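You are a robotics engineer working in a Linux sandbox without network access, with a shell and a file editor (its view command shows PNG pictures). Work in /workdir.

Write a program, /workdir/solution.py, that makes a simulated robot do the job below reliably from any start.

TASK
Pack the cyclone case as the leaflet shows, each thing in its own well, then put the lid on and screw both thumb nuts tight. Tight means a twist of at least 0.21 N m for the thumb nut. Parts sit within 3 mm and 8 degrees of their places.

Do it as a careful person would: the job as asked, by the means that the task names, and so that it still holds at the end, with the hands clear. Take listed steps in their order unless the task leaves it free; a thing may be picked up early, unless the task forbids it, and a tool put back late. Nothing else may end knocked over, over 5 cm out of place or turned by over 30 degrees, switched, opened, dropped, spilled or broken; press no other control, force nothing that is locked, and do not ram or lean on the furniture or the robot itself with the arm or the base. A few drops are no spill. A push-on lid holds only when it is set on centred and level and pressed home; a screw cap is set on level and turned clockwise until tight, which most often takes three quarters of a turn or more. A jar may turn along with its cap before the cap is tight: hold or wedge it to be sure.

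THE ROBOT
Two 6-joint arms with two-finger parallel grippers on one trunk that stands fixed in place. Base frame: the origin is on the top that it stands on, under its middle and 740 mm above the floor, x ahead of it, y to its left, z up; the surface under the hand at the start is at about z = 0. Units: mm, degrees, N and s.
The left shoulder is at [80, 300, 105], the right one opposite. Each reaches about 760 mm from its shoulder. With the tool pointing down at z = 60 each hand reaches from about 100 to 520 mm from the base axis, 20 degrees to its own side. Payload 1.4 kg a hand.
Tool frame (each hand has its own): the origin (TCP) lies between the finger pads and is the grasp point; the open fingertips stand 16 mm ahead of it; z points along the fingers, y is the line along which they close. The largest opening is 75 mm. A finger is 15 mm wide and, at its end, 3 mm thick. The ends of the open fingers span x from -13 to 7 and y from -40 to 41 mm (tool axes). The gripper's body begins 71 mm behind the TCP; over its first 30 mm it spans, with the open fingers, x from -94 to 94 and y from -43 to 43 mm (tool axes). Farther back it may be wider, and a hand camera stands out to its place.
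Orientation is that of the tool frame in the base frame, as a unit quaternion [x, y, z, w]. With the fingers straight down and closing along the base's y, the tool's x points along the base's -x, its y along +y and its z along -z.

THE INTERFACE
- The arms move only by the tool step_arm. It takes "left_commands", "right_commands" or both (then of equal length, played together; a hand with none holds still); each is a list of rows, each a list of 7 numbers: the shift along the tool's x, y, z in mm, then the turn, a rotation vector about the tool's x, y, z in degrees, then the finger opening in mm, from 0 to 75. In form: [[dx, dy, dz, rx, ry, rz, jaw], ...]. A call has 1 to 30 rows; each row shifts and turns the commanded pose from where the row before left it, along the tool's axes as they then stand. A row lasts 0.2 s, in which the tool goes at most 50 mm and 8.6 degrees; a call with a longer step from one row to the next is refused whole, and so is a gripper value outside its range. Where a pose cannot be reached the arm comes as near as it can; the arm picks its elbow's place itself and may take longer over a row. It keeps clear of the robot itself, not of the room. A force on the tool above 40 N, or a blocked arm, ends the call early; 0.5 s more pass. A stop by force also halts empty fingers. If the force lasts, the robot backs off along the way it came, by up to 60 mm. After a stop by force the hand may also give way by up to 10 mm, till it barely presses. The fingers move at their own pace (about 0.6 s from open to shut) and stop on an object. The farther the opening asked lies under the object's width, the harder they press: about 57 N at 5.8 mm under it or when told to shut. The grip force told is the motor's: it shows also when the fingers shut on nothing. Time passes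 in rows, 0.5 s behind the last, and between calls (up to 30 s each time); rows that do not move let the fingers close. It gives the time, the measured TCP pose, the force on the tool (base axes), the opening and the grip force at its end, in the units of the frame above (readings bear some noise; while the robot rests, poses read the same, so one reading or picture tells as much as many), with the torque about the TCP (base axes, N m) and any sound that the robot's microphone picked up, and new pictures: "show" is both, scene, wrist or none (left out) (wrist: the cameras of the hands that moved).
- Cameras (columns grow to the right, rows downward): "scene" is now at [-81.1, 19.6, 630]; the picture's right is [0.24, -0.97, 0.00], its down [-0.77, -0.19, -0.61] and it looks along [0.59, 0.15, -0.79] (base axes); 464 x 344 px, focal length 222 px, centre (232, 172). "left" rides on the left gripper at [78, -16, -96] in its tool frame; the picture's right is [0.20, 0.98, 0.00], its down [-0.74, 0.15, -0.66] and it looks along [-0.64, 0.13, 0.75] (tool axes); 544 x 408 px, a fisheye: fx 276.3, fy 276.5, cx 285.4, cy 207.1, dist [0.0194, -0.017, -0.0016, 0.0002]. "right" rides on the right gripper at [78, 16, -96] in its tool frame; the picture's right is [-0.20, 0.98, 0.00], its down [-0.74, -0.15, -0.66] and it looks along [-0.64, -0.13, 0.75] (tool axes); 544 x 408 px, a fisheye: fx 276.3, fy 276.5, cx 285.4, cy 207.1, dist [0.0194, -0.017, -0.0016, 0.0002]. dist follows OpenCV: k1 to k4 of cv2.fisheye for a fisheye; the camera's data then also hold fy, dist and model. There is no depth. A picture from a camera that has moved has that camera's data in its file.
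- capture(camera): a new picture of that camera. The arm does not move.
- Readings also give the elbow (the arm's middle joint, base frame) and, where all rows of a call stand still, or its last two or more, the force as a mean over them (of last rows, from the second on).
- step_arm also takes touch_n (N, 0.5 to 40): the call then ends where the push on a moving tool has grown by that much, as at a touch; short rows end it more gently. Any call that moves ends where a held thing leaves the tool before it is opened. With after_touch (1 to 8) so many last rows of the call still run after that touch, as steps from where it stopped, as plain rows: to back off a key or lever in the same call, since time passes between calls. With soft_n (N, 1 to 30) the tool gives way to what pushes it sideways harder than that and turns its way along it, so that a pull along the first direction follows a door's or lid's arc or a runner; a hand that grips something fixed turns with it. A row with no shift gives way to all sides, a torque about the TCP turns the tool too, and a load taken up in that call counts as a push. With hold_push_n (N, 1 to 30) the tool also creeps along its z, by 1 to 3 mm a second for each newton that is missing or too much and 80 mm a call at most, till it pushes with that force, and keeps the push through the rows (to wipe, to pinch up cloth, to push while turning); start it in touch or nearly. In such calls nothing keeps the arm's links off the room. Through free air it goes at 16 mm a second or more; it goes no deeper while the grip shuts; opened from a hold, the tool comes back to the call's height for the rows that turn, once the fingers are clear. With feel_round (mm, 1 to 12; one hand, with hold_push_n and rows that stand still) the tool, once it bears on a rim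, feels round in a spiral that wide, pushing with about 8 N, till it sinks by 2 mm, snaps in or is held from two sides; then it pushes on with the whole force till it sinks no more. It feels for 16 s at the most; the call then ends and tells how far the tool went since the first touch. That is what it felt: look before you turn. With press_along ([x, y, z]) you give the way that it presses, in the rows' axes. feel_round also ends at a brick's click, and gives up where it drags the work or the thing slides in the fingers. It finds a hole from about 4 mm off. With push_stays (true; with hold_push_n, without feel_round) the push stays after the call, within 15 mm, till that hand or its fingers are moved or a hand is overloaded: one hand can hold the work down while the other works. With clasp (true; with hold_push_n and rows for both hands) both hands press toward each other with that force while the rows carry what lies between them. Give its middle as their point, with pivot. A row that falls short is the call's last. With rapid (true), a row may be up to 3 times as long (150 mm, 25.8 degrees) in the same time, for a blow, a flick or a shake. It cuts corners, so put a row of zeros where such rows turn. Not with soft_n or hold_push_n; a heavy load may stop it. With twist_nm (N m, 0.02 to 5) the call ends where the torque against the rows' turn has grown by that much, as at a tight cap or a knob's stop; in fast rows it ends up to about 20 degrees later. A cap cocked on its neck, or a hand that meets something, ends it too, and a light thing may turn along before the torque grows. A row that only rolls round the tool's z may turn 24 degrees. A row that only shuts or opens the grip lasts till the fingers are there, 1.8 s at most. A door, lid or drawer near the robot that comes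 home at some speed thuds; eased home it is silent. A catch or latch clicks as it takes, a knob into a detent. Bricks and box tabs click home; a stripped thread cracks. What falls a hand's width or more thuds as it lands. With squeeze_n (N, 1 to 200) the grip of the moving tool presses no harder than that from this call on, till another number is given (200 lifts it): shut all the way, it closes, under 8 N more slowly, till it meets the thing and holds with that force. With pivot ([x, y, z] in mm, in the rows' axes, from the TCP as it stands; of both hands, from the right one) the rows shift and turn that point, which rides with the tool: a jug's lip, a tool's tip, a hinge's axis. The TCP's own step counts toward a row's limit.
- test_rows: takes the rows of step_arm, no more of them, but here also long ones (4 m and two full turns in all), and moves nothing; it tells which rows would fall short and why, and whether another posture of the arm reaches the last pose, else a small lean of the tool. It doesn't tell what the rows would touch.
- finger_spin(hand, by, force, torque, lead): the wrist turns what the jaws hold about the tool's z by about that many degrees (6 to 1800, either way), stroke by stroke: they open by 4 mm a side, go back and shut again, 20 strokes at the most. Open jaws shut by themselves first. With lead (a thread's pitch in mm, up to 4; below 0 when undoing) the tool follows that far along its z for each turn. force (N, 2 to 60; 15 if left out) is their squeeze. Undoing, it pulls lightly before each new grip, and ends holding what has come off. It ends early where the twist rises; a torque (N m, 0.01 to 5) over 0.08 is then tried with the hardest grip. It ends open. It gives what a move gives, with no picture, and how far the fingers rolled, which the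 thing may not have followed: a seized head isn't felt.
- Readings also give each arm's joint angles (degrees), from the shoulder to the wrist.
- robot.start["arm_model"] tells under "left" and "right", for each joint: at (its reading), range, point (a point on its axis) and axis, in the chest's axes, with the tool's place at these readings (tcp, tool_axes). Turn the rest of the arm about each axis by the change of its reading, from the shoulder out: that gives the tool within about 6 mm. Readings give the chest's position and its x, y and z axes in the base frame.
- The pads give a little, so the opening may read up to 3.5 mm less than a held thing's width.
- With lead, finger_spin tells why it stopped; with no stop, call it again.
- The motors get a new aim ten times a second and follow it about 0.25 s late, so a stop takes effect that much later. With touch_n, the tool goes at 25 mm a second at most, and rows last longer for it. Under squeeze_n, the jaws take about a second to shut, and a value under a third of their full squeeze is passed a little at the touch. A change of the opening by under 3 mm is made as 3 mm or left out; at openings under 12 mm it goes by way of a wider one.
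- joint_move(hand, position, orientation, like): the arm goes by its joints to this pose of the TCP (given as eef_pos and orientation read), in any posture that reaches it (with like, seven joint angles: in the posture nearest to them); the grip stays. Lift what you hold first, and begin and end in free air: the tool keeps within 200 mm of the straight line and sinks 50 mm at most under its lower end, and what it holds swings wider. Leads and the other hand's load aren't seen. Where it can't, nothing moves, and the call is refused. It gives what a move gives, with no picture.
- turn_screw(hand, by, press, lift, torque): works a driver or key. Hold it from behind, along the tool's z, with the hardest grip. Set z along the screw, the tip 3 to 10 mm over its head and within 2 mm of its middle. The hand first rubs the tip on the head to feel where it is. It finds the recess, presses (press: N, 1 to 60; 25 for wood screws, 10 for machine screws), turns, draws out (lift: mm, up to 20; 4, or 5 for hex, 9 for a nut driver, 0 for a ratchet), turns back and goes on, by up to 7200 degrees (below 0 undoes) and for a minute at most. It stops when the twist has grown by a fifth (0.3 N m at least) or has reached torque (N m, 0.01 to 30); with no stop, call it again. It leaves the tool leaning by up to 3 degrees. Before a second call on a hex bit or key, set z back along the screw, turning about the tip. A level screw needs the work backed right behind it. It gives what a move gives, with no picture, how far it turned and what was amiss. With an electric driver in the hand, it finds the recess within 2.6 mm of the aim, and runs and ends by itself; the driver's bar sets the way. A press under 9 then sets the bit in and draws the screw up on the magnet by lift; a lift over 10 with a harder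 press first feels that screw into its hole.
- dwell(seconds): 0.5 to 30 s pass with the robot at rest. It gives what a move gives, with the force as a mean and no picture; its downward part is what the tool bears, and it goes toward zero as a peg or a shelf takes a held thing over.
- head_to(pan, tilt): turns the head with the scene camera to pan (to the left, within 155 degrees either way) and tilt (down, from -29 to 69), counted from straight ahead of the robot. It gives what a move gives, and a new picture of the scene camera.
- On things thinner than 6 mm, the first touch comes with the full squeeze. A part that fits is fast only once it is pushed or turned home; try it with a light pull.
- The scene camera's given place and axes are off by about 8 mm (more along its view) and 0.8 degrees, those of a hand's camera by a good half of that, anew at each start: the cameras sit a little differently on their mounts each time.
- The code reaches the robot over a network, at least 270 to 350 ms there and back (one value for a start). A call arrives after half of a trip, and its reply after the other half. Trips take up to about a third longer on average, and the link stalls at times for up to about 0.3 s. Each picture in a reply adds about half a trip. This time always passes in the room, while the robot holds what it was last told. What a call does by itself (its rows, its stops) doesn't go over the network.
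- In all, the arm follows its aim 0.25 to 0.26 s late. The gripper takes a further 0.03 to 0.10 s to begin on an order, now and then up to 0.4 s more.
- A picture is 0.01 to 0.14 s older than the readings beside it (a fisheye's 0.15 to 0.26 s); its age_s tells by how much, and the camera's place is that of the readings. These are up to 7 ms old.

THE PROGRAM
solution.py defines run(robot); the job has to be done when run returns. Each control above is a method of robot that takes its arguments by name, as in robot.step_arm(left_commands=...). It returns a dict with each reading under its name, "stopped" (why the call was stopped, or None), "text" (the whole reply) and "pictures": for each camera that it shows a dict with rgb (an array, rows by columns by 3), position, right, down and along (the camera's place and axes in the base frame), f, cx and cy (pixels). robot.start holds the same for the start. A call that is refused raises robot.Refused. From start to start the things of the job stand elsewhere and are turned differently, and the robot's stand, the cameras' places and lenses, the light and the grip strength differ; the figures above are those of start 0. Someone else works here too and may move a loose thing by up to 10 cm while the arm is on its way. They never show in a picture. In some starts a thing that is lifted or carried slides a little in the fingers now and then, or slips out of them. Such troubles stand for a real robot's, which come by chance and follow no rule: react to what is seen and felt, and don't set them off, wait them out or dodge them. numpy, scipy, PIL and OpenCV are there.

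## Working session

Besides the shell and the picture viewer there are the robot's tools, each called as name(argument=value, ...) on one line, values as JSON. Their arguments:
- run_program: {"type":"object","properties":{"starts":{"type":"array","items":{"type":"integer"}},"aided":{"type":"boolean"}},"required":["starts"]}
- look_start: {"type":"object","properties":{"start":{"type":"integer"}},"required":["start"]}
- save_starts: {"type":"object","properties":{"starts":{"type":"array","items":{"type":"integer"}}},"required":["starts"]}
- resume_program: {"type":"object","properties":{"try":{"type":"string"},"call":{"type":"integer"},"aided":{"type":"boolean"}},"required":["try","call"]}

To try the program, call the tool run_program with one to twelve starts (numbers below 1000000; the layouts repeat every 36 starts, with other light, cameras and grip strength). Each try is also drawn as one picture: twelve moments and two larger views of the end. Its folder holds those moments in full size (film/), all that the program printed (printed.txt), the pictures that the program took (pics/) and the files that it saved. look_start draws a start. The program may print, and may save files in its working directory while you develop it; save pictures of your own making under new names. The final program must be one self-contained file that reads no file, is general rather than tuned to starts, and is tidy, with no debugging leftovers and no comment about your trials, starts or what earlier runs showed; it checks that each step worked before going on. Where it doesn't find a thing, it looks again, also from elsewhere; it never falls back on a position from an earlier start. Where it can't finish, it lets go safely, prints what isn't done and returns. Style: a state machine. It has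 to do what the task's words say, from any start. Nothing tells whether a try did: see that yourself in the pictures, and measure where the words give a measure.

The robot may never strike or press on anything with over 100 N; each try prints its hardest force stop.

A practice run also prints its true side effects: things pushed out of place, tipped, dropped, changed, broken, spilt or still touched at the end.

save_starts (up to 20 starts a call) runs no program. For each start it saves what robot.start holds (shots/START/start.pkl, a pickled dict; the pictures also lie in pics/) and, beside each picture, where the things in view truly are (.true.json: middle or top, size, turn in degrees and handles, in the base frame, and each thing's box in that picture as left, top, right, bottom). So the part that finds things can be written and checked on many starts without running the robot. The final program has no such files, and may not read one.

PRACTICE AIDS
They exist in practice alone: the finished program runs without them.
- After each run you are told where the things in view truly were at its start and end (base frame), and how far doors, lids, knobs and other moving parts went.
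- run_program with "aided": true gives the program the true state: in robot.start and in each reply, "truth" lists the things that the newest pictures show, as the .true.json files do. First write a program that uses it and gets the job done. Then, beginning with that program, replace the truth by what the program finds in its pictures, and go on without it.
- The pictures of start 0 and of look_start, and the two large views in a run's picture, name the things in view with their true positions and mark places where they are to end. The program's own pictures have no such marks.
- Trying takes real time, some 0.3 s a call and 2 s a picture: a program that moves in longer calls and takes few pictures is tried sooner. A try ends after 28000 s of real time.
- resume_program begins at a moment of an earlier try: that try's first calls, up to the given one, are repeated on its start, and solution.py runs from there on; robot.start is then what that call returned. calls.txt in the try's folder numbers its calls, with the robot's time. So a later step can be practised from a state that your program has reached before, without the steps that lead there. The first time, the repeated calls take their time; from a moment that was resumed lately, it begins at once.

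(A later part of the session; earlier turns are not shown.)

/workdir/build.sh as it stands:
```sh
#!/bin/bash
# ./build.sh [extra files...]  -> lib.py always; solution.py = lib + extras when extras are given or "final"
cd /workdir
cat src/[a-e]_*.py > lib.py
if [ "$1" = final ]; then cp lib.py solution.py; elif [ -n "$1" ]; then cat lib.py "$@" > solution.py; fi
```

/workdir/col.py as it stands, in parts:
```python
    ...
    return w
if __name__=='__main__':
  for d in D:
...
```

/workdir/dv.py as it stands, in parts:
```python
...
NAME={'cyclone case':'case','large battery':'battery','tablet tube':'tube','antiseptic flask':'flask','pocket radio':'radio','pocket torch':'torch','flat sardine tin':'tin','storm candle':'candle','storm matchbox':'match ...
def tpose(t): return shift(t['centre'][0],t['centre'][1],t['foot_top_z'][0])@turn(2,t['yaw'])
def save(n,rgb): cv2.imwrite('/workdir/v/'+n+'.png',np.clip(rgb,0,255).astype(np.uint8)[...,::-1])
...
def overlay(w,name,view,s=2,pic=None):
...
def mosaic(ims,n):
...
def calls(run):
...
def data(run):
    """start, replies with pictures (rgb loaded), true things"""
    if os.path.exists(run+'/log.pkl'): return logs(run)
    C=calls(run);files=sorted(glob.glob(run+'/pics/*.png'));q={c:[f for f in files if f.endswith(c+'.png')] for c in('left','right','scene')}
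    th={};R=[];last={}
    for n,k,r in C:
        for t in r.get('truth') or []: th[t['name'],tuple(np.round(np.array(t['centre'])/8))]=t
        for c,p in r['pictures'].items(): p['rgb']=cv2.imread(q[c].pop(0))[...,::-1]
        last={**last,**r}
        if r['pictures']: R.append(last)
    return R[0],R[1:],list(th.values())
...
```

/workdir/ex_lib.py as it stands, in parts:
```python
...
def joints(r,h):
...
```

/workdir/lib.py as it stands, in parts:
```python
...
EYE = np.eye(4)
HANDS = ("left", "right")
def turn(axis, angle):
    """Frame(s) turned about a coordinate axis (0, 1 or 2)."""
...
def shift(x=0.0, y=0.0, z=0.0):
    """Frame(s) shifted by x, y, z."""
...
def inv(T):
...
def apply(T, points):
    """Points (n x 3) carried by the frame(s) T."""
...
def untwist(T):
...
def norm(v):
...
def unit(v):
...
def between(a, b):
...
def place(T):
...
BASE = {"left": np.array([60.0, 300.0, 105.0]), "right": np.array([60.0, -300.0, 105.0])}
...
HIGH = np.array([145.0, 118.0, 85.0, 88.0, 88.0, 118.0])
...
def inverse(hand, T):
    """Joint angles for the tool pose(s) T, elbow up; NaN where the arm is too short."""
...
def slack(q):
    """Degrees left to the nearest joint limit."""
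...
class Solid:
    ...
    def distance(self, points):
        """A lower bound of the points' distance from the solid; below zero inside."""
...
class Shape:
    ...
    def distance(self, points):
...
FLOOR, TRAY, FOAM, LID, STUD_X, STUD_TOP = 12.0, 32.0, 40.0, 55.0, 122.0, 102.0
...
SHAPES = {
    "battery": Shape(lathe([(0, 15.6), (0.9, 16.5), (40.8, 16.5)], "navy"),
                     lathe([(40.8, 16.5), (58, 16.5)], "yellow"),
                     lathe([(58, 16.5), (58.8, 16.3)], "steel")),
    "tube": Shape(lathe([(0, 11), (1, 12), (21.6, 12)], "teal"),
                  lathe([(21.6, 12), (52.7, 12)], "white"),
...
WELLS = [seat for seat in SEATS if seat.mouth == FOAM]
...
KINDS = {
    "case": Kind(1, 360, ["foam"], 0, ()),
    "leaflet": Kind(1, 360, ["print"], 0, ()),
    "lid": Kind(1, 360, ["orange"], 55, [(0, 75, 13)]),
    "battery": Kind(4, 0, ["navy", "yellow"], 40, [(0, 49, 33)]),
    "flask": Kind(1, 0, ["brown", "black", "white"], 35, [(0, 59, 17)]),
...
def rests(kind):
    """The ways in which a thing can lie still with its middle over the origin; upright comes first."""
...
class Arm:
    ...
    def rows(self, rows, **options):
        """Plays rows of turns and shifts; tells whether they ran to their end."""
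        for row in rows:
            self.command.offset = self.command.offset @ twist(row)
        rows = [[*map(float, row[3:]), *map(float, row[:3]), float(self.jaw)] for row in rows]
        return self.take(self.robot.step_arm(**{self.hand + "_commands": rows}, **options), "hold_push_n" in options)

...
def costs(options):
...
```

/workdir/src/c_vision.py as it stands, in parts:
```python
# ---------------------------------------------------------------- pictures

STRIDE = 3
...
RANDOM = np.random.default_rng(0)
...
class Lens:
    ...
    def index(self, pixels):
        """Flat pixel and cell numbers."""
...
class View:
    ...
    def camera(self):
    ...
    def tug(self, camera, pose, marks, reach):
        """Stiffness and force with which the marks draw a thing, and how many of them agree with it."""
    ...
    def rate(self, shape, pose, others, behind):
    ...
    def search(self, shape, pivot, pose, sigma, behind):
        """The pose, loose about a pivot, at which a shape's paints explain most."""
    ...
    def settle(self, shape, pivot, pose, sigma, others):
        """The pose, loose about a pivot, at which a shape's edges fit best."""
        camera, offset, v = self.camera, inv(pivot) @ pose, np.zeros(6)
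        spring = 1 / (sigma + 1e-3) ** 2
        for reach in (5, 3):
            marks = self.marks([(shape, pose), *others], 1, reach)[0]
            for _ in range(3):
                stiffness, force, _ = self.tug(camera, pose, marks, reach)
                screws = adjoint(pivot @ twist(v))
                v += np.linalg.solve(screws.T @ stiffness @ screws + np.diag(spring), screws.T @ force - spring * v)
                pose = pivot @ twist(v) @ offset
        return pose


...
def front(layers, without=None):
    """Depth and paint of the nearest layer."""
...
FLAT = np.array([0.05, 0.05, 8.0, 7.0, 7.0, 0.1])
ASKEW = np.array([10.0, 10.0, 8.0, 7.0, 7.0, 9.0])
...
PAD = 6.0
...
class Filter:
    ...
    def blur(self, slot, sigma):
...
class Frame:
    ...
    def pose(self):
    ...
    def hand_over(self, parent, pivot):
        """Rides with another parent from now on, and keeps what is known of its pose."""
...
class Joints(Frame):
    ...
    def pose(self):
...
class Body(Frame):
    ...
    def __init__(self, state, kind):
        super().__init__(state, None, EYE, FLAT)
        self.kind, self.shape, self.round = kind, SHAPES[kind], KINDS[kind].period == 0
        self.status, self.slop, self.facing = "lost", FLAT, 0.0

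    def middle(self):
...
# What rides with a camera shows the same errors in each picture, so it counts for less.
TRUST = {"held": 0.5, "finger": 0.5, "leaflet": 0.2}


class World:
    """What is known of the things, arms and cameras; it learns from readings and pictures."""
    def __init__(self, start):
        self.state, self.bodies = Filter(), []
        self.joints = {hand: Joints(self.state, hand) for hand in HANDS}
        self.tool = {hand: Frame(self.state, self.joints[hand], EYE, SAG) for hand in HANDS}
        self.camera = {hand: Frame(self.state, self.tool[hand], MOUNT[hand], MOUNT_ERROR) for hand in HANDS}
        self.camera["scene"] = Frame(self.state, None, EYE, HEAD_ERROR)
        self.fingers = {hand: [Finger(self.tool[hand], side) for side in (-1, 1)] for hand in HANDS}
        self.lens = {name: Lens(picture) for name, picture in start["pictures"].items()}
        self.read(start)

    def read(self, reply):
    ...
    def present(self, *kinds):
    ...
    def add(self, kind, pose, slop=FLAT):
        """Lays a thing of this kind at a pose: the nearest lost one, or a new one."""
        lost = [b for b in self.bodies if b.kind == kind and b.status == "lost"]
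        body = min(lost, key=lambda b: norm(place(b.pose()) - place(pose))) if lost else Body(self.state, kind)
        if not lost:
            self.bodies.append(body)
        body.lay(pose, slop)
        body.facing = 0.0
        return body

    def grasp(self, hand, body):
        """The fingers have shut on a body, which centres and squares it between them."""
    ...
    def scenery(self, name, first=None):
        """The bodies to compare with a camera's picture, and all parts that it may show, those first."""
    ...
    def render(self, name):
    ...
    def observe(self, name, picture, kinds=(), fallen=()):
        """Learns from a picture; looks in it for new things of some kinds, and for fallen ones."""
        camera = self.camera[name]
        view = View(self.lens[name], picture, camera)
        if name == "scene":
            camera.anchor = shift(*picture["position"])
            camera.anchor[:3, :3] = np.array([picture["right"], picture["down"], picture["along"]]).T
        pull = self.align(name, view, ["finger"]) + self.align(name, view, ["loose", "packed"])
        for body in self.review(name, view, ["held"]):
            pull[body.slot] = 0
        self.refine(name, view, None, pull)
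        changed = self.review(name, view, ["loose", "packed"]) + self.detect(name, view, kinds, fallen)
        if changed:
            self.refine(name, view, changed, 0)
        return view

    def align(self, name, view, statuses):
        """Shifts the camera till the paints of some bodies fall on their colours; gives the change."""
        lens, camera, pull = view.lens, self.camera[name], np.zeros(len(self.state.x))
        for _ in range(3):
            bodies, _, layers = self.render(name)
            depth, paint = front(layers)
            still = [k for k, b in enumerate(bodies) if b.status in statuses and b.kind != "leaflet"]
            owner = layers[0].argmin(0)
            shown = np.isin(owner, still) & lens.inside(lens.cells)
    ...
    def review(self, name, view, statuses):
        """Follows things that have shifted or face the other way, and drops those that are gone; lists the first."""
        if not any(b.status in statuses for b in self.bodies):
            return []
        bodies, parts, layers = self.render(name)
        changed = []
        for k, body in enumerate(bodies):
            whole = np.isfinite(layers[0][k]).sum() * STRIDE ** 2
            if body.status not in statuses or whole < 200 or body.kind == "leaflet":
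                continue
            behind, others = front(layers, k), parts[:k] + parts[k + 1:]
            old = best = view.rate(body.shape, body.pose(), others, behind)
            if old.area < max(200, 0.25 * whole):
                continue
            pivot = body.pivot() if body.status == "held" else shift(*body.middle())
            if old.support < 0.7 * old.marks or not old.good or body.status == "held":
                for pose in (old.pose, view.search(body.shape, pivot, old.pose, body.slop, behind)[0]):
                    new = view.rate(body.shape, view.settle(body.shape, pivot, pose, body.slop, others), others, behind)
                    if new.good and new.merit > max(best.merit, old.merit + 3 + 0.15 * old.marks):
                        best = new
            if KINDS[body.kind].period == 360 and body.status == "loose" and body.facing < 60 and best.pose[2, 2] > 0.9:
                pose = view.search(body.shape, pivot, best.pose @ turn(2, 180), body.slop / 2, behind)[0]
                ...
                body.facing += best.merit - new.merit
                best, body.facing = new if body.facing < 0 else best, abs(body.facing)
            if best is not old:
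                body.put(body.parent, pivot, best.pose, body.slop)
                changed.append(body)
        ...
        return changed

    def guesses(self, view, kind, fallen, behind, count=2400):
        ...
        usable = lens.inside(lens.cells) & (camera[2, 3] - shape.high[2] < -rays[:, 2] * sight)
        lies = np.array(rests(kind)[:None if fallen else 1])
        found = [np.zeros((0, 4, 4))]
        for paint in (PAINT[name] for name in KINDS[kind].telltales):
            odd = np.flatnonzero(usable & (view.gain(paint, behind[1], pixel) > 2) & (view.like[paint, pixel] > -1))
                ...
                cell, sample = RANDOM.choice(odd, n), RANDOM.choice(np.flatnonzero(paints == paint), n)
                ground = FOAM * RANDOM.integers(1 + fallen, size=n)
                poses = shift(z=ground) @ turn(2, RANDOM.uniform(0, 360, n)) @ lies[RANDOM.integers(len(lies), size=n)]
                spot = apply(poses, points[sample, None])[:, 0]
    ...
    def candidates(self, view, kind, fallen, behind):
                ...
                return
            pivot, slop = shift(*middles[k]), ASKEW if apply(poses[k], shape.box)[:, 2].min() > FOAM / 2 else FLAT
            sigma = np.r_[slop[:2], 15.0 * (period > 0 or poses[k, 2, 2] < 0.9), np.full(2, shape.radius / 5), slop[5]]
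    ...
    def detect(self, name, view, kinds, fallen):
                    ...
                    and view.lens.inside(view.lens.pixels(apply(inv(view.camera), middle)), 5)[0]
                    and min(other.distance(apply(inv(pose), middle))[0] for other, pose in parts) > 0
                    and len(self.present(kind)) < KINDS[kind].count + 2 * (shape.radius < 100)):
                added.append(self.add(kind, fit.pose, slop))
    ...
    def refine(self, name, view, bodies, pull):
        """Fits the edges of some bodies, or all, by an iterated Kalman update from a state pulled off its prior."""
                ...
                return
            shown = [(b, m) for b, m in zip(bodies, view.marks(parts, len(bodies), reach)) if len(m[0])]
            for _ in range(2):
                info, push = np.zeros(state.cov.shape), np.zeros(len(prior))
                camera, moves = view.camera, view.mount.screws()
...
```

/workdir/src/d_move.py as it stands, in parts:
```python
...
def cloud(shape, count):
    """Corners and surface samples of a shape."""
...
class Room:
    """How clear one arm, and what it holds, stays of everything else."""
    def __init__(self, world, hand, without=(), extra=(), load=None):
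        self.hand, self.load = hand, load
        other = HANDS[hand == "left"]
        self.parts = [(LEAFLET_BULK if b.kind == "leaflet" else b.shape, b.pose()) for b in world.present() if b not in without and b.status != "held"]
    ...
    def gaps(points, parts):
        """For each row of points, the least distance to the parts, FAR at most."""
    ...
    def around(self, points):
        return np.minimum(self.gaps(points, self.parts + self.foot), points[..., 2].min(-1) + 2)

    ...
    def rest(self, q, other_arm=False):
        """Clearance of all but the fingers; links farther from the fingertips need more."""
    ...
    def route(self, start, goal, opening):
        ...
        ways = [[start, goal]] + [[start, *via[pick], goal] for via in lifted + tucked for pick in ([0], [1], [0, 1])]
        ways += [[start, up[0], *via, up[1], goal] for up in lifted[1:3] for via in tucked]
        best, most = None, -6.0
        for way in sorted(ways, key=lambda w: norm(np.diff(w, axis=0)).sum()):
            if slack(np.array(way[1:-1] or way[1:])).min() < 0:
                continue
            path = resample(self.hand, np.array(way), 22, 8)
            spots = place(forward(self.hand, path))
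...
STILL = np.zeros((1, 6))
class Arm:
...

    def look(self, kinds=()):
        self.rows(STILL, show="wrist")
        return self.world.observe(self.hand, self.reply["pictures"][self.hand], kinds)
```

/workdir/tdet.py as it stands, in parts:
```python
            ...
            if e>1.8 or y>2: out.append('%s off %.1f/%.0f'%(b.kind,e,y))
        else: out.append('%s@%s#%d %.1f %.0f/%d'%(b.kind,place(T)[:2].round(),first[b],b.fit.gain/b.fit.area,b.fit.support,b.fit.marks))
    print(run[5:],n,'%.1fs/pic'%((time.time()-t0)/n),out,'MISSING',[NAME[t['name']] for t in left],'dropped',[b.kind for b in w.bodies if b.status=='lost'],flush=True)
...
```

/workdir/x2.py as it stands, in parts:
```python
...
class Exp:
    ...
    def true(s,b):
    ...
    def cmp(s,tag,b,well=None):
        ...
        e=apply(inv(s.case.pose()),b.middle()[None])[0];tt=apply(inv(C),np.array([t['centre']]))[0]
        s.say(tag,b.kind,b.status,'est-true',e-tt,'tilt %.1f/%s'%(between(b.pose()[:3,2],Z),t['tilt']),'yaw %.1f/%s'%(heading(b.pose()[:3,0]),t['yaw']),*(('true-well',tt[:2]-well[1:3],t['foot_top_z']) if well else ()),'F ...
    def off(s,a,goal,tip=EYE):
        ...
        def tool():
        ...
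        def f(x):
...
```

View /workdir/v/o.png

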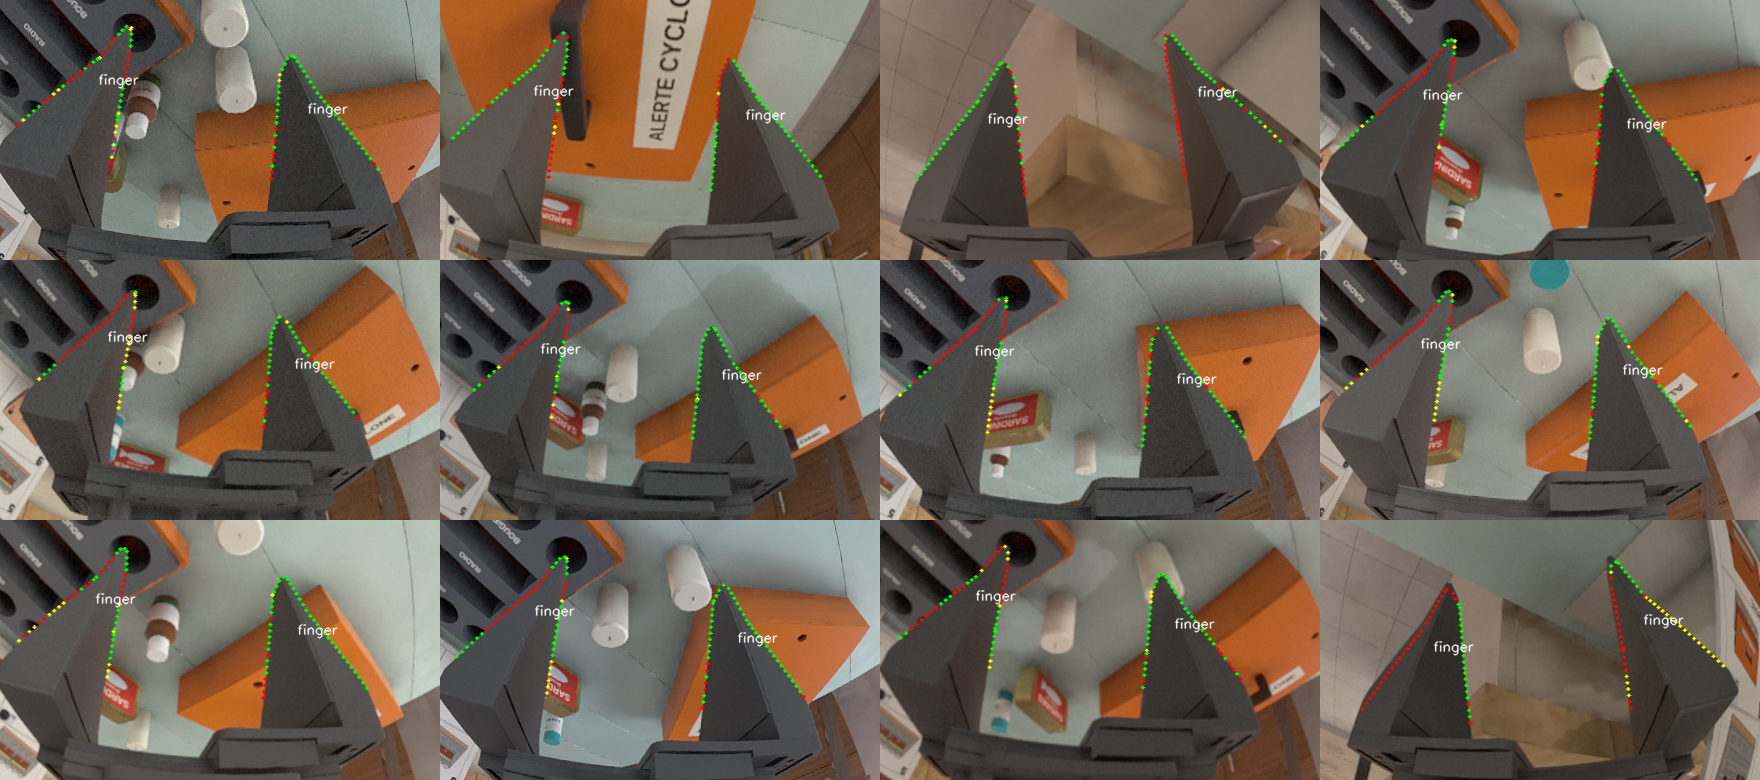

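```bash
cd /workdir && python - <<'E'
p='src/c_vision.py';s=open(p).read()
s=s.replace('''        pull = self.align(name, view, ["finger"]) + self.align(name, view, ["loose", "packed"])
''','''        if name in self.unsighted:
            self.sight_fingers(name, view)
        pull = self.align(name, view, ["loose", "packed"])
''')
s=s.replace('''    def align(self, name, view, statuses):''','''    def sight_fingers(self, name, view):
        """Learns how a hand's camera sits, if both fingers stand out clearly."""
        before = self.state.x.copy(), self.state.cov.copy()
        self.unsighted.remove(name)
        self.refine(name, view, self.fingers[name], self.align(name, view, ["finger"]))
        fingers, parts = self.scenery(name, self.fingers[name])
        if any(view.tug(view.camera, finger.pose(), marks, 2)[2] <= 0.65 * max(len(marks[0]), 20)
               for finger, marks in zip(fingers, view.marks(parts, 2, 2))):
            self.state.x, self.state.cov = before
            self.unsighted.add(name)

    def align(self, name, view, statuses):''')
s=s.replace('''        self.lens = {name''','''        self.unsighted = set(HANDS)
        self.lens = {name''')
s=s.replace('''            shown = [(b, m) for b, m in zip(bodies, view.marks(parts, len(bodies), reach)) if len(m[0])]
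''','''            shown = [(b, m) for b, m in zip(bodies, view.marks(parts, len(bodies), reach))
                     if len(m[0]) and not (b.status == "finger" and name in self.unsighted)]
''')
open(p,'w').write(s)
E
./build.sh; cat > replay.py <<'E'
from dv import *
import sys
def steps(run):
    C=calls(run);files=sorted(glob.glob(run+'/pics/*.png'));q={c:[f for f in files if f.endswith(c+'.png')] for c in('left','right','scene')}
    for n,k,r in C:
        for c,p in r['pictures'].items(): p['rgb']=cv2.imread(q[c].pop(0))[...,::-1]
        yield n,k,r
def true_of(r,b):
    c=[t for t in r.get('truth') or [] if NAME.get(t['name'])==b.kind]
    return min(c,key=lambda t:norm(np.array(t['centre'])-b.middle())) if c else None
def replay(run,upto=9999,show=(),verbose=True):
    ims=[];held={};E=[]
    for i,(n,k,r) in enumerate(steps(run)):
        if i>upto: break
        if i==0:
            w=World(r)
            for c in HANDS: w.observe(c,r['pictures'][c])
            for t in r['truth']:
                if t['name'] in NAME:
                    b=w.add(NAME[t['name']],tpose(t))
                    if b.kind=='case': C=tpose(t);w.add('leaflet',C@shift(y=268));case=b
            continue
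        if 'left_width' in r: w.read(r)
        for h in HANDS:
            rows=k.get(h+'_commands')
            if not rows: continue
            if rows[-1][6]==0 and h not in held and r[h+'_width']>5:
                held[h]=min(w.present(),key=lambda b:norm(b.middle()-place(w.tool[h].pose())));w.grasp(h,held[h])
            elif rows[-1][6]>0 and h in held:
                b=held.pop(h);b.hand_over(case,shift(*b.middle()));b.status='packed';b.slop=ASKEW;w.state.blur(b.slot,np.array([1,1,1,1,1,5.]))
        for c,p in r['pictures'].items():
            v=w.observe(c,p,['lid','nut']);b=held.get(c)
            if b and verbose:
                t=true_of(r,b);e=apply(inv(case.pose()),b.middle()[None])[0];tt=apply(inv(C),np.array([t['centre']]))[0]
                B,P,L=w.render(c);j=B.index(b);f=v.rate(b.shape,b.pose(),P[:j]+P[j+1:],front(L,j))
                print(i,b.kind,(e-tt).round(1),'tilt %.1f/%s'%(between(b.pose()[:3,2],Z),t['tilt']),'%.1f %.0f/%d'%(f.gain/f.area,f.support,f.marks),w.unsighted or '',end=' | ')
            if i in show: ims.append(overlay(w,c,v,2,p['rgb']))
    return w,ims
if __name__=='__main__':
    show=eval(sys.argv[3]) if len(sys.argv)>3 else ()
    w,ims=replay(sys.argv[1],int(sys.argv[2]),show)
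    if ims: save('o',mosaic(ims,2))
E
ls -d runs/01[245]*; for r in runs/014* runs/015*; do echo; echo $r; timeout 250 python replay.py $r 999; done 2>&1 | cut -c1-1800
```

```text
runs/012_start2
runs/014_start2
runs/015_start2

runs/014_start2
19 battery [-0.4 -0.  -0.3] tilt 0.4/0 2.2 76/97  | 21 battery [-0.9  0.3 -1.4] tilt 1.1/1 2.3 71/97  | 23 battery [-1.1  0.4 -1.2] tilt 1.4/2 2.6 77/93  | 29 battery [-1.1 -0.3  0.1] tilt 0.2/0 2.5 72/92  | 35 battery [-1.2  0.4  1.2] tilt 1.5/1 2.7 73/91  | 41 battery [-1.2 -0.4  0.7] tilt 2.9/3 2.5 75/91  | 47 battery [-1.7  0.   0.9] tilt 2.7/2 2.5 75/94  | 53 battery [-1.7  0.3  0.4] tilt 3.9/4 2.5 76/96  | 
runs/015_start2
19 battery [-0.3  0.5 -0.9] tilt 0.2/0 2.5 74/97  | 21 battery [-0.8 -0.1 -1.6] tilt 0.2/0 2.1 74/97  | 24 battery [-0.5  0.  -1.4] tilt 0.3/0 2.5 72/88  | 30 battery [-2.4  0.2 -0.8] tilt 6.9/4 2.2 48/82  | 44 battery [ 1.  -0.3 -0.5] tilt 0.1/0 1.7 63/92  | 47 battery [-0.8  0.4 -0.7] tilt 2.2/2 2.4 67/92  | 51 battery [-0.3  0.2 -0.5] tilt 0.9/1 2.3 56/83  | 57 battery [-0.8  0.4 -0.5] tilt 0.6/1 2.3 59/83  | 70 battery [-0.6  0.3  0.6] tilt 0.5/0 1.6 75/99  | 72 battery [-1.4  1.  -1. ] tilt 2.7/3 2.9 75/93  | 74 battery [-0.6  0.7  0.4] tilt 17.3/17 2.6 72/93  | 80 battery [-2.4  0.9  1.1] tilt 21.9/20 3.5 54/89  | 96 battery [ 1.1  2.2 -1.4] tilt 0.2/0 1.7 87/104  | 98 battery [-0.6  0.4 -0.8] tilt 1.6/2 2.3 69/92  | 102 battery [-0.1  0.7 -1.2] tilt 4.4/4 2.5 75/95  | 108 battery [-12.2   2.5  -6.1] tilt 15.3/23 0.0 4/89  | 114 battery [-0.8  0.3 -1.1] tilt 3.3/3 1.9 47/60  | 120 battery [-1.4  1.  -0.6] tilt 6.0/6 1.6 46/61  | 126 battery [-3.7 -0.1 -1.7] tilt 6.3/6 0.4 16/65  | 132 battery [ 0.4  0.5 -0.4] tilt 12.9/12 1.0 39/60  | 146 torch [-0.6  0.4  0.5] tilt 1.2/3 1.0 47/99  | 148 torch [0.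  0.3 0.7] tilt 4.7/4 2.5 51/96  | 152 torch [-0.2  0.5 -0.3] tilt 5.2/2 2.5 44/99  | 158 torch [-0.5  0.6 -1.3] tilt 7.6/5 1.8 14/92  | 164 torch [0.3 0.9 1.4] tilt 3.5/2 2.2 51/101  | 170 torch [1.3 0.2 0.4] tilt 14.7/6 0.9 9/92  | 176 torch [0.9 0.2 0. ] tilt 18.0/8 0.3 4/92  | 182 torch [ 0.5  0.6 -0.4] tilt 20.9/8 -0.2 1/89  | 
```

```bash
cd /workdir && cat x3.py | cut -c1-220; cat > t.py <<'E'
from dv import *
P=[];B=[];CC=[]
for n in sorted((n for n in os.listdir('shots') if os.path.exists(f'shots/{n}/start.pkl')),key=int):
    th=json.load(open(f'shots/{n}/pics/000_scene.true.json'))['things'];C=tpose(th[0]);CC.append([*place(C)[:2],th[0]['yaw']])
    for t in th[1:]:
        if t['name'] in NAME: P.append(place(inv(C)@tpose(t)));B.append(place(tpose(t)))
print(np.min(P,0),np.max(P,0),np.min(B,0),np.max(B,0),np.min(CC,0),np.max(CC,0))
s=pickle.load(open('shots/0/start.pkl','rb'));print([k for k in s])
E
python t.py
```

```text
def run(robot):
    rb=Spy(robot);T={h:tool_of(rb.start,h) for h in HANDS};rng=np.random.default_rng(1)
    def go(Q,n=None):
        P={h:np.linspace(inverse(h,T[h]),Q[h],1+(n or int(max(abs(Q[g]-inverse(g,T[g])).sum() for g in HANDS)/5)+1))[1:] for h in HANDS}
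        for k in range(0,len(P['left']),30):
            rows={}
            for h in HANDS:
                rows[h+'_commands']=[]
                for q in P[h][k:k+30]:
                    G=forward(h,q);v=untwist(inv(T[h])@G);T[h]=G;rows[h+'_commands'].append([*map(float,v[3:]),*map(float,v[:3]),75.])
            rb.step_arm(**rows)
    m=np.array([-1,1,1,1,-1,-1])
    for q in ([30,10,-10,70,0,0],[40,-15,25,60,20,60],[40,45,-45,55,-20,-60],[40,60,-62,45,10,20]):
        Q={'left':np.array(q,float),'right':np.array(q,float)*m};go(Q);c={h:Q[h].copy() for h in HANDS}
        d={h:rng.choice([-1,1],6) for h in HANDS}
        for i in range(36):
            for h in HANDS:
                e=Q[h]-c[h];d[h]=np.where((rng.random(6)<.15)|(e*d[h]>2),-d[h],d[h])
                Q[h]=Q[h]+d[h]*rng.choice([0,.2,.4,.8,1.3],6)
            go(Q,1)
    for h in HANDS:
        G=forward(h,np.array([30,10,-10,70,0,0])*(m if h=='right' else 1))
        r=rb.joint_move(hand=h,position=place(G).tolist(),orientation=Rotation.from_matrix(G[:3,:3]).as_quat().tolist());T[h]=G
        log(h,inverse(h,G)-inverse(h,tool_of(r,h)),r['t'],r['text'][:200])
    Q={h:inverse(h,T[h]) for h in HANDS}
    for s in (0,2,-2,2,-2): go({h:Q[h]+s for h in HANDS},2)
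[-357.09 -178.38    0.  ] [428.   190.92   0.  ] [  55. -455.    0.] [776. 528.   0.] [ 332.  -80. -136.] [434. 220. -90.]
['stopped', 'text', 't', 'left_eef_pos', 'left_orientation', 'left_contact_force', 'left_moment', 'left_width', 'left_finger_force', 'left_joint angles', 'left_elbow', 'right_eef_pos', 'right_orientation', 'right_contact_force', 'right_moment', 'right_width', 'right_finger_force', 'right_joint angles', 'right_elbow', 'chest position', 'chest axes', 'head pan, tilt', 'pictures', 'arm_model']
```

```bash
cd /workdir && grep -n "feel_round" x*.py runs/015_start2/solution.py 2>/dev/null | cut -c1-100; sed -n '/def /,$p' x2.py | cut -c1-260 | head -75
```

```text
x2.py:83:                a.rows(STILL,hold_push_n=4,feel_round=5,press_along=(-a.pose()[2,:3]).tolis
runs/015_start2/solution.py:1372:                a.rows(STILL,hold_push_n=4,feel_round=5,press_along
    def __init__(s,robot):
        s.rb=Spy(robot);s.w=World(s.rb.start);s.arms={h:Arm(s.rb,s.w,h) for h in HANDS};w=s.w
        for c,p in s.rb.start['pictures'].items(): View(w.lens[c],p)
        for t in s.rb.truth:
            if t['name'] in NAME:
                b=w.add(NAME[t['name']],tpose(t))
                if b.kind=='case': C=tpose(t);w.add('leaflet',C@shift(y=268));s.case=b;s.C=C
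        if not w.present('lid'): w.add('lid',C@shift(-373,-100))
        s.load=None
    def say(s,*a): log('[%d %.0f]'%(s.rb.n,s.rb.last['t'] if s.rb.n else 0),*a)
    def go(s,a,q,body=None):
        load=None if body is None else apply(inv(a.pose())@body.pose(),cloud(body.shape,60))
        p=Room(s.w,a.hand,load=load).route(a.angles(),q,a.jaw)
        if p is None: s.say('no route',a.hand,q);return False
        ok=a.follow(p);s.say('go',a.hand,'err',a.angles()-q,ok,a.reply['stopped'],len(p));return ok
    def use(s,hand):
        o=s.arms[HANDS[hand=='left']]
        if norm(o.angles()-PARK[o.hand])>20: s.go(o,PARK[o.hand])
        return s.arms[hand]
    def survey(s,h):
        a=s.use(h)
        for x,y,d in ((0,0,330),(-60 if h=='left' else 60,-60,260)):
            for dd in (d,d+50,d+100):
                Q=viewpoints(Room(s.w,h),apply(s.C,np.array([[x,y,20.]]))[0],dd,75,a.angles())
                if len(Q): break
            if len(Q) and s.go(a,Q[0]): a.look()
    def true(s,b):
        c=[t for t in s.rb.truth or [] if NAME.get(t['name'])==b.kind]
        return min(c,key=lambda t:norm(np.array(t['centre'])-b.middle())) if c else None
    def cmp(s,tag,b,well=None):
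        t=s.true(b)
        if not t: return s.say(tag,'no truth')
        c=s.true(s.case);C=tpose(c) if c else s.C
        e=apply(inv(s.case.pose()),b.middle()[None])[0];tt=apply(inv(C),np.array([t['centre']]))[0]
        s.say(tag,b.kind,b.status,'est-true',e-tt,'tilt %.1f/%s'%(between(b.pose()[:3,2],Z),t['tilt']),'yaw %.1f/%s'%(heading(b.pose()[:3,0]),t['yaw']),*(('true-well',tt[:2]-well[1:3],t['foot_top_z']) if well else ()),'F',np.array(s.rb.last[s.hand+'_contact_fo
    def off(s,a,goal,tip=EYE):
        T=a.pose()@tip;d=untwist(inv(T)@goal);R=T[:3,:3];return np.r_[R@d[:3],R@d[3:]]
    def servo(s,a,goal,tol=0.7,n=4,tip=EYE,spin=1):
        for i in range(n):
            a.straight(goal,tip=tip,spin=spin);d=s.off(a,goal,tip);s.say('  servo',d,a.reply['stopped'] or '')
            if norm(d[3:5])<tol and abs(d[5])<2*tol and norm(d[:3]*(1,1,spin))<1.5: break
    def grasp(s,a,body,st):
        s.hand=a.hand;a.jaw=st.opening;rel=inv(body.pose())@st.tool;p0=body.pose()
        if not s.go(a,inverse(a.hand,st.standoff)): return False
        a.look();s.cmp('standoff',body)
        def tool():
            T=body.pose()@rel
            return T if KINDS[body.kind].period else shift(*(place(body.pose())-place(p0)))@st.tool
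        s.servo(a,shift(z=min(st.rise,30))@tool(),2,2);a.look();s.cmp('hover',body)
        s.servo(a,tool(),1.5,2)
        a.jaw=0;a.rows(STILL,squeeze_n=30)
        s.say('grip',a.reading('width'),a.reading('finger_force'))
        s.hold(a,body);a.weigh(1.5)
        ok=a.straight(shift(z=st.rise)@a.pose());a.look();s.cmp('lifted',body);s.say('load',a.lag.x[a.load][5],'play',a.lag.x[a.play])
        if not ok or a.reading('width')<5:
            s.say('SLIP',a.reply['stopped']);a.jaw=75;a.rows(STILL);a.weigh(0);a.look();body.lay(tpose(s.true(body)));s.say(s.true(body));return False
        return True
    def hold(s,a,body):
        st=s.w.state;pivot=a.pose()@shift(z=PAD);y=pivot[:3,1];x=unit(np.cross(y,body.pose()[:3,2]));pivot[:3,:3]=np.c_[x,y,np.cross(x,y)];c=apply(inv(body.pose()),place(pivot)[None])[0];flat=KINDS[body.kind].period>0
        c[1]=0
        if not flat: c[0]=0
        body.hand_over(a.tool,pivot);body.status='held';st.blur(body.slot,np.array([3,1.5,5,.7,5,.5])*body.free)
        def f(x):
            T=body.anchor@twist(x)@body.offset
            return np.r_[apply(T,c[None])[0,1],np.degrees(T[1,2]),np.degrees(T[1,0])*flat]
        x=st.x[body.slot];J=np.zeros((3,len(st.x)));J[:,body.slot]=np.array([(f(x+e*.01)-f(x))/.01 for e in np.eye(6)]).T
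        s.say('hold miss',f(x));st.measure(J,-f(x),np.diag([.4,.7,.7]))
    def insert(s,a,body,well):
        w=s.w;goal=lambda:s.case.pose()@shift(*well[1:]);width=np.array([KINDS[body.kind].holds[0][2]])
        st=stations(w,a.hand,body,goal(),(inv(body.pose())@a.pose())[None],width,45,False)[0]
        if not st: s.say('no station');return False
        spin=heading((inv(goal())@st.tool@inv(a.pose())@body.pose())[:3,0])
        at=lambda z,x=0,y=0: goal()@shift(x,y,z)@turn(2,spin)
        sp=1 if KINDS[body.kind].period else .1;tip=lambda: inv(a.pose())@body.pose()
        if not s.go(a,inverse(a.hand,st.standoff),body): return False
```

```bash
cd /workdir && python - <<'E'
p='src/c_vision.py';s=open(p).read()
def rep(a,b):
    global s
    assert s.count(a)==1,a
    s=s.replace(a,b)
rep('''            whole = np.isfinite(layers[0][k]).sum() * STRIDE ** 2
            if body.status not in statuses or whole < 200 or body.kind == "leaflet":
                continue
''','''            if body.status not in statuses or body.kind == "leaflet":
                continue
            body.fit, whole = None, np.isfinite(layers[0][k]).sum() * STRIDE ** 2
            if whole < 200:
                continue
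''')
rep('''            if old.support < 0.7 * old.marks or not old.good or body.status == "held":
                for pose in (old.pose, view.search(body.shape, pivot, old.pose, body.slop, behind)[0]):
                    new = view.rate(body.shape, view.settle(body.shape, pivot, pose, body.slop, others), others, behind)
                    if new.good and new.merit > max(best.merit, old.merit + 3 + 0.15 * old.marks):
                        best = new
''','''            for scale, enough in ((0, 1.0 if body.status == "held" else 0.7), (1, 0.7), (2.5, 0.5)):
                if best.good and best.support >= enough * best.marks:
                    break
                pose = view.search(body.shape, pivot, old.pose, scale * body.slop, behind)[0] if scale else old.pose
                new = view.rate(body.shape, view.settle(body.shape, pivot, pose, body.slop, others), others, behind)
                if new.good and new.merit > max(best.merit, old.merit + 3 + 0.15 * old.marks):
                    best = new
''')
rep('''            if best is not old:
                body.put''','''            body.fit, body.sightings = best, body.sightings + best.good
            if best is not old:
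                body.put''')
rep('''        self.status, self.slop, self.facing = "lost", FLAT, 0.0
''','''        self.status, self.slop, self.facing, self.sightings, self.fit = "lost", FLAT, 0.0, 0, None
''')
rep('''        body.facing = 0.0
''','''        body.facing, body.sightings = 0.0, 1
''')
rep('''        lies = np.array(rests(kind)[:None if fallen else 1])
''','''        lies = np.array(rests(kind)[:None if fallen else 1])
        grounds = [0.0] + [z for seat in WELLS if seat.kind == kind and fallen for z in (0.0, FOAM, seat.z)]
''')
rep('''                ground = FOAM * RANDOM.integers(1 + fallen, size=n)
''','''                ground = RANDOM.choice(grounds, n)
''')
rep('''[:, 2].min() > FOAM / 2 else FLAT''','''[:, 2].min() > 1 else FLAT''')
rep('''for other, pose in parts) > 0
''','''for other, pose in parts) > -4
''')
rep('''        for _ in range(3):
            bodies, _, layers = self.render(name)''','''        for _ in range(3):
            bodies, _, layers = self.render(name)''')
open(p,'w').write(s)

p='src/d_move.py';s=open(p).read()
rep('''        self.hand, self.load = hand, load
''','''        self.hand, self.load, self.floor = hand, load, world.floor
''')
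rep('''points[..., 2].min(-1) + 2)''','''points[..., 2].min(-1) + 2 - self.floor)''')
rep('''    def look(self, kinds=()):
        self.rows(STILL, show="wrist")
        return self.world.observe(self.hand, self.reply["pictures"][self.hand], kinds)''','''    def miss(self, goal, tip=EYE):
        """Turn and shift, in base axes, from a frame on the tool to a goal."""
        pose = self.pose() @ tip
        return (untwist(inv(pose) @ goal).reshape(2, 3) @ pose[:3, :3].T).ravel()

    def set_jaw(self, opening, **options):
        self.jaw = opening
        self.rows(STILL, **options)

    def look(self, kinds=(), fallen=()):
        self.rows(STILL, show="wrist")
        return self.world.observe(self.hand, self.reply["pictures"][self.hand], kinds, fallen)

''')
rep('''        ways += [[start, up[0], *via, up[1], goal] for up in lifted[1:3] for via in tucked]
        best, most = None, -6.0
        for way in sorted(ways, key=lambda w: norm(np.diff(w, axis=0)).sum()):
''','''        ways += [[start, up[0], *via, up[1], goal] for up in lifted[1:3] for via in tucked]
        ways.sort(key=lambda w: norm(np.diff(w, axis=0)).sum())
        ways += [[start, *(lifted[1] + RANDOM.normal(0, (12, 14, 14, 25, 20, 30), (2, 6))), goal] for _ in range(150)]
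        best, most = None, -6.0
        for way in ways:
''')
rep('''            if slack(np.array(way[1:-1] or way[1:])).min() < 0:
                continue
''','''            if len(way) > 2 and slack(np.array(way[1:-1])).min() < 1:
                continue
''')
open(p,'w').write(s)
p='src/c_vision.py';s=open(p).read()
rep('''        self.unsighted = set(HANDS)
''','''        self.unsighted, self.floor = set(HANDS), UNSEEN_HEIGHT
''')
rep('''TRUST = {''','''TRUST = {''')
rep('''"leaflet": 0.2}
''','''"leaflet": 0.2}
UNSEEN_HEIGHT = 85.0
''')
open(p,'w').write(s)
E
cat > src/d_plan.py <<'E'
# ---------------------------------------------------------------- planning

# A station is a way for a hand to be at a thing: the thing's pose, the tool's pose in the thing's frame,
# the opening of the fingers, how far the hand can rise straight, and the shift to its standoff.
Station = namedtuple("Station", "cost hand pose hold opening rise lift")
# A plan is a pick and where it leads: to a seat or, without one, to a pose on the table.
Plan = namedtuple("Plan", "cost body pick seat goal")
Holds = namedtuple("Holds", "pose width pitch")
CLOUDS = {kind: cloud(shape, 60 + int(shape.radius)) for kind, shape in SHAPES.items()}
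CLOUDS["lid"] = CLOUDS["lid"][(CLOUDS["lid"][:, 2] > 1) | (abs(CLOUDS["lid"][:, :2]) > (135, 95)).any(1)]


def holds_of(kind):
    """The ways to hold a kind; with a positive pitch the fingers point away from the camera."""
    flips = (0, 180) if KINDS[kind].period == 360 else (0,)
    pitches = (*range(-70, 0, 10), 0, 5, 10, *range(15, 71, 5))
    table = [(shift(x, 0, z) @ turn(2, flip) @ turn(1, 180 - pitch) @ shift(z=-PAD), width, pitch)
             for x, z, width in KINDS[kind].holds for flip in flips for pitch in pitches]
    return Holds(*map(np.array, zip(*table)))


def seat_pose(world, seat):
    return world.case.pose() @ shift(seat.x, seat.y, seat.z)


def reachable(world, hand, tools):
    """Joint angles for tool poses, and how far their readings stay from the limits."""
    q = inverse(hand, tools)
    return q, slack(q - world.state.x[world.joints[hand].slot])


def leaning(world, hand, tools):
    """The same, but the tool leans outward where the wrist can't bend far enough."""
    limit = HIGH[3] - 3 + world.state.x[world.joints[hand].slot][3]
    for _ in range(4):
        q = np.nan_to_num(inverse(hand, tools))
        about = shift(*np.moveaxis(place(tools), -1, 0)) @ turn(2, q[..., 0])
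        tools = about @ turn(1, -0.7 * np.clip(q[..., 3] - limit, 0, 15)) @ inv(about) @ tools
    return reachable(world, hand, tools)


def stations(world, hand, body, pose, holds, seat=None, picking=False, without=()):
    """For each hold on a body at a pose: the best station of a hand, or None."""
    spins = np.arange(0, 360, KINDS[body.kind].period or 10)
    skews = (0, -20, 20, -40, 40) if picking and not body.round and body.kind != "lid" else (0,)
    skew, spin, hold = (a.ravel() for a in np.meshgrid(skews, spins, np.arange(len(holds.pose))))
    poses = pose @ turn(2, spin)
    about = shift(*place(poses @ holds.pose[hold] @ shift(z=PAD)).T)
    poses = about @ turn(2, skew) @ inv(about) @ poses
    tools = shift(z=3.0 * (pose[2, 2] < 0.5)) @ poses @ holds.pose[hold]
    q, spare = reachable(world, hand, tools)
    i = np.flatnonzero((spare > 1.5) & (abs(tools[:, 2, 1]) < 0.15) & (tools[:, 2, 2] < -0.3))

    needed = seat.mouth - seat.z + 10 if seat else 12
    up = max(95 - apply(pose, body.shape.box)[:, 2].min(), needed + 60 * (body.kind == "lid" and seat is not None), needed + 20)
    back = unit((BASE[hand] - place(pose)) * (1, 1, 0))
    rises = np.array([r for r in (70, 45, 30) if up > r > needed] + [needed])
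    lifts = np.array([back * b + Z * (up - less) for b, less in ((0, 0), (20, 0), (40, 10), (70, 20))[:2 if seat else 4]])
    risen = reachable(world, hand, shift(z=rises)[:, None] @ tools[i])[1] > 1
    stood = leaning(world, hand, shift(*lifts.T)[:, None] @ tools[i])[1] > 1
    good = stood.any(0) & risen[-1]
    i, rise, lift = i[good], rises[risen.argmax(0)][good], lifts[stood.argmax(0)][good]
    best = [None] * len(holds.pose)
    if not len(i):
        return best
    tools, q, hold, poses, skew = tools[i], q[i], hold[i], poses[i], abs(skew[i])

    bare = Room(world, hand, (body, *without))
    room = Room(world, hand, (body, *without), [(body.shape, pose)] * picking)
    openings = np.minimum(holds.width[hold] + skew * 0.8 + np.array([8, 14, 22] if picking else [8])[:, None], 75)
    fingers = np.array([room.fingers(shift(z=4.0 * (not picking)) @ tools, opening) for opening in openings])
    opening = openings[fingers.argmax(0), np.arange(len(i))]
    clear = np.minimum(fingers.max(0), room.rest(q))
    k = np.flatnonzero((clear > 0) & ((skew > 0) | (not picking and not seat)))
    if len(k):
        clear[k] = np.minimum(clear[k], bare.gaps(apply(shift(z=FOAM - pose[2, 3] if pose[2, 3] > 5 else 0) @ poses[k], CLOUDS[body.kind]), bare.parts + bare.foot))
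    k = np.flatnonzero((clear > 0) & (norm(lift[:, :2]) > 0) & (rise < 70) & (not seat))
    for share in (0.4, 1.0) if len(k) else ():
        way = shift(*(lift[k] * share + Z * rise[k, None] * (1 - share)).T)
        clear[k] = np.min([clear[k], room.fingers(way @ tools[k], opening[k]),
                           np.nan_to_num(room.rest(leaning(world, hand, way @ tools[k])[0]), nan=-1),
                           bare.around(apply(way @ poses[k], CLOUDS[body.kind]))], 0)

    pitch = holds.pitch[hold]
    cost = 30 / (np.clip(clear, 0, 12) + 0.5) + np.maximum(0, 8 - spare[i]) / 2 + np.maximum(0, 45 - rise) / 15
    cost += np.maximum(0, -35 - q[:, 2]) / 5 + skew / 4 + abs(pitch) / 15 + abs(place(holds.pose[hold] @ shift(z=PAD))[:, 0]) / 12
    if seat:
        cost += np.maximum(0, pitch - 30) / 3 + np.maximum(0, -pitch) / 6 + abs(pitch) * 3 * (body.kind == "nut")
    for k in np.argsort(-cost):
        if clear[k] > 1:
            best[hold[k]] = Station(cost[k], hand, poses[k], inv(poses[k]) @ tools[k], opening[k], rise[k], lift[k])
    return best


def either_hand(world, *args, **options):
    """The stations of both hands, and their costs."""
    found = [s for hand in HANDS for s in stations(world, hand, *args, **options)]
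    return found, np.array([s.cost if s else np.inf for s in found])


def free_spots(world, body, count=7):
    """Roomy places on the table, between the arms' feet and the big things, which are known to stand on it."""
    known = np.vstack([apply(b.pose(), b.shape.box)[:, :2] for b in world.present("case", "lid", "leaflet") if b.status != "held"]
                      + [BASE[hand][:2] for hand in HANDS])
    spots = np.stack(np.meshgrid(np.arange(80, 600, 20), np.arange(-500, 561, 20), 10), -1).reshape(-1, 3)
    planes = ConvexHull(known).equations
    spots = spots[((spots[:, :2] @ planes[:, :2].T + planes[:, 2]).max(1) < 0) & (apply(inv(world.case.pose()), spots)[:, 1] < 130)]
    room = Room(world, "left", [body])
    gap = np.min([shape.distance(apply(inv(pose), spots)) for shape, pose in room.parts + room.foot], 0) - body.shape.high[1]
    reach = np.array([norm((spots - BASE[hand])[:, :2]) for hand in HANDS])
    merit = np.minimum(gap, 75) - np.maximum(0, reach.max(0) - 440) / 5 - np.maximum(0, 200 - reach.min(0)) / 2
    merit[gap < 14] = -np.inf
    chosen = []
    while len(chosen) < count and np.isfinite(merit.max()):
        chosen.append(spots[merit.argmax()] * (1, 1, 0))
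        merit[norm(spots - spots[merit.argmax()]) < 70] = -np.inf
    return chosen


def plan_relay(world, body, picks, first, last):
    """The cheapest plan that sets a body on the table; first and last are the costs of its holds now and at its seat."""
    holds = holds_of(body.kind)
    useful = np.flatnonzero(np.isfinite(np.minimum(first, last)).reshape(2, -1).any(0))
    both, holds = np.r_[useful, useful + len(holds.pose)], Holds(*(column[useful] for column in holds))
    best = Plan(np.inf, body, None, None, None)
    for spot in free_spots(world, body):
        for yaw in range(0, KINDS[body.kind].period or 1, 30):
            pose = shift(*spot) @ turn(2, yaw)
            middle = either_hand(world, body, pose, holds)[1]
            k = np.argmin(first[both] + middle)
            cost = first[both][k] + middle[k] + min(np.min(middle + last[both]), 80) + 6
            if cost < best.cost:
                best = Plan(cost, body, picks[both[k]], None, pose)
        if best.cost < first.min() + min(last.min(), 80) + 22:
            break
    return best


def plan_step(world, bodies, seats, doubt):
    """The next move toward filling one of the seats, or None; doubt makes the choice of a grip vary."""
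    plans, relays = [Plan(np.inf, None, None, None, None)], []
    for body in bodies:
        holds = holds_of(body.kind)
        picks, first = either_hand(world, body, body.pose(), holds, picking=True)
        first += RANDOM.uniform(0, 5 * doubt[body], len(first)) + 5 * doubt[body]
        for seat in seats if np.isfinite(first.min()) else ():
            if seat.kind == body.kind:
                last = either_hand(world, body, seat_pose(world, seat), holds, seat)[1]
                k = np.argmin(first + last)
                plans.append(Plan(first[k] + last[k], body, picks[k], seat, None))
                relays.append((first.min() + last.min() + 14, body, picks, first, last))
    if relays:
        bound, *relay = min(relays, key=lambda r: r[0])
        if bound < min(plan.cost for plan in plans):
            plans.append(plan_relay(world, *relay))
    best = min(plans, key=lambda plan: plan.cost)
    return best if np.isfinite(best.cost) else plan_clearing(world, bodies, seats)


def plan_clearing(world, bodies, seats):
    """A move that takes away a thing which keeps the hands from a body or a seat, or None."""
    loose = [b for b in world.present() if b.status == "loose" and b.kind not in ("case", "leaflet", "lid")]
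    jobs = [(body, body.pose(), {"picking": True}) for body in bodies]
    jobs += [(body, seat_pose(world, seat), {"seat": seat}) for seat in seats for body in bodies if body.kind == seat.kind]
    for body, pose, options in jobs:
        def possible(without):
            return np.isfinite(either_hand(world, body, pose, holds_of(body.kind), without=without, **options)[1].min())

        near = sorted((b for b in loose if b is not body), key=lambda b: norm(b.middle() - place(pose)))[:5]
        if possible([]) or not possible(near):
            continue
        for other in sorted(near, key=lambda b: not possible([b])):
            picks, first = either_hand(world, other, other.pose(), holds_of(other.kind), picking=True)
            plan = plan_relay(world, other, picks, first, first * 0 + 1) if np.isfinite(first.min()) else None
            if plan and np.isfinite(plan.cost):
                return plan
    return None

E
sed -i 's/first, first \* 0 + 1) if/first, np.ones(len(first))) if/' src/d_plan.py; cat tplan.py
```

```text
from dv import *
import sys
ns=sys.argv[1:] or sorted((n for n in os.listdir('shots') if os.path.exists(f'shots/{n}/start.pkl')),key=int)
for n in ns:
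    s=pickle.load(open(f'shots/{n}/start.pkl','rb'));w=World(s);t0=time.time()
    th={(t['name'],tuple(t['centre'])):t for c in('scene','left','right') for t in json.load(open(f'shots/{n}/pics/000_{c}.true.json'))['things']}
    lay_truth(w,th.values());C=w.present('case')[0].pose()
    if not w.present('lid'): w.add('lid',C@shift(-373,-100))
    out=[]
    for step in STEPS:
        todo=list(step);tries=0
        while todo and tries<12:
            tries+=1;P=[]
            for well in todo[:1] if todo[0][0]==todo[-1][0] else todo:
                for b in w.present(well[0]):
                    if b.status=='loose':
                        p=plan_move(w,b,C@shift(*well[1:]))
                        if p: P.append((p.cost,id(p),p,well))
            if not P: out.append('FAIL:'+','.join(t[0]+'%d'%min([norm((b.middle()-BASE['left'])[:2]) for b in w.present(t[0]) if b.status=='loose'] or [0]) for t in todo));break
            _,_,p,well=min(P);p.body.lay(p.goal)
            out.append('%s%s%d/%d%s'%(well[0][:3],p.pick.hand[0].upper(),between(p.pick.tool[:3,2],-Z).round(),p.cost,'' if p.final else '*'))
            if p.final: p.body.status='packed';todo.remove(well)
    print(n,'%.0fs'%(time.time()-t0),' '.join(out),flush=True)
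```

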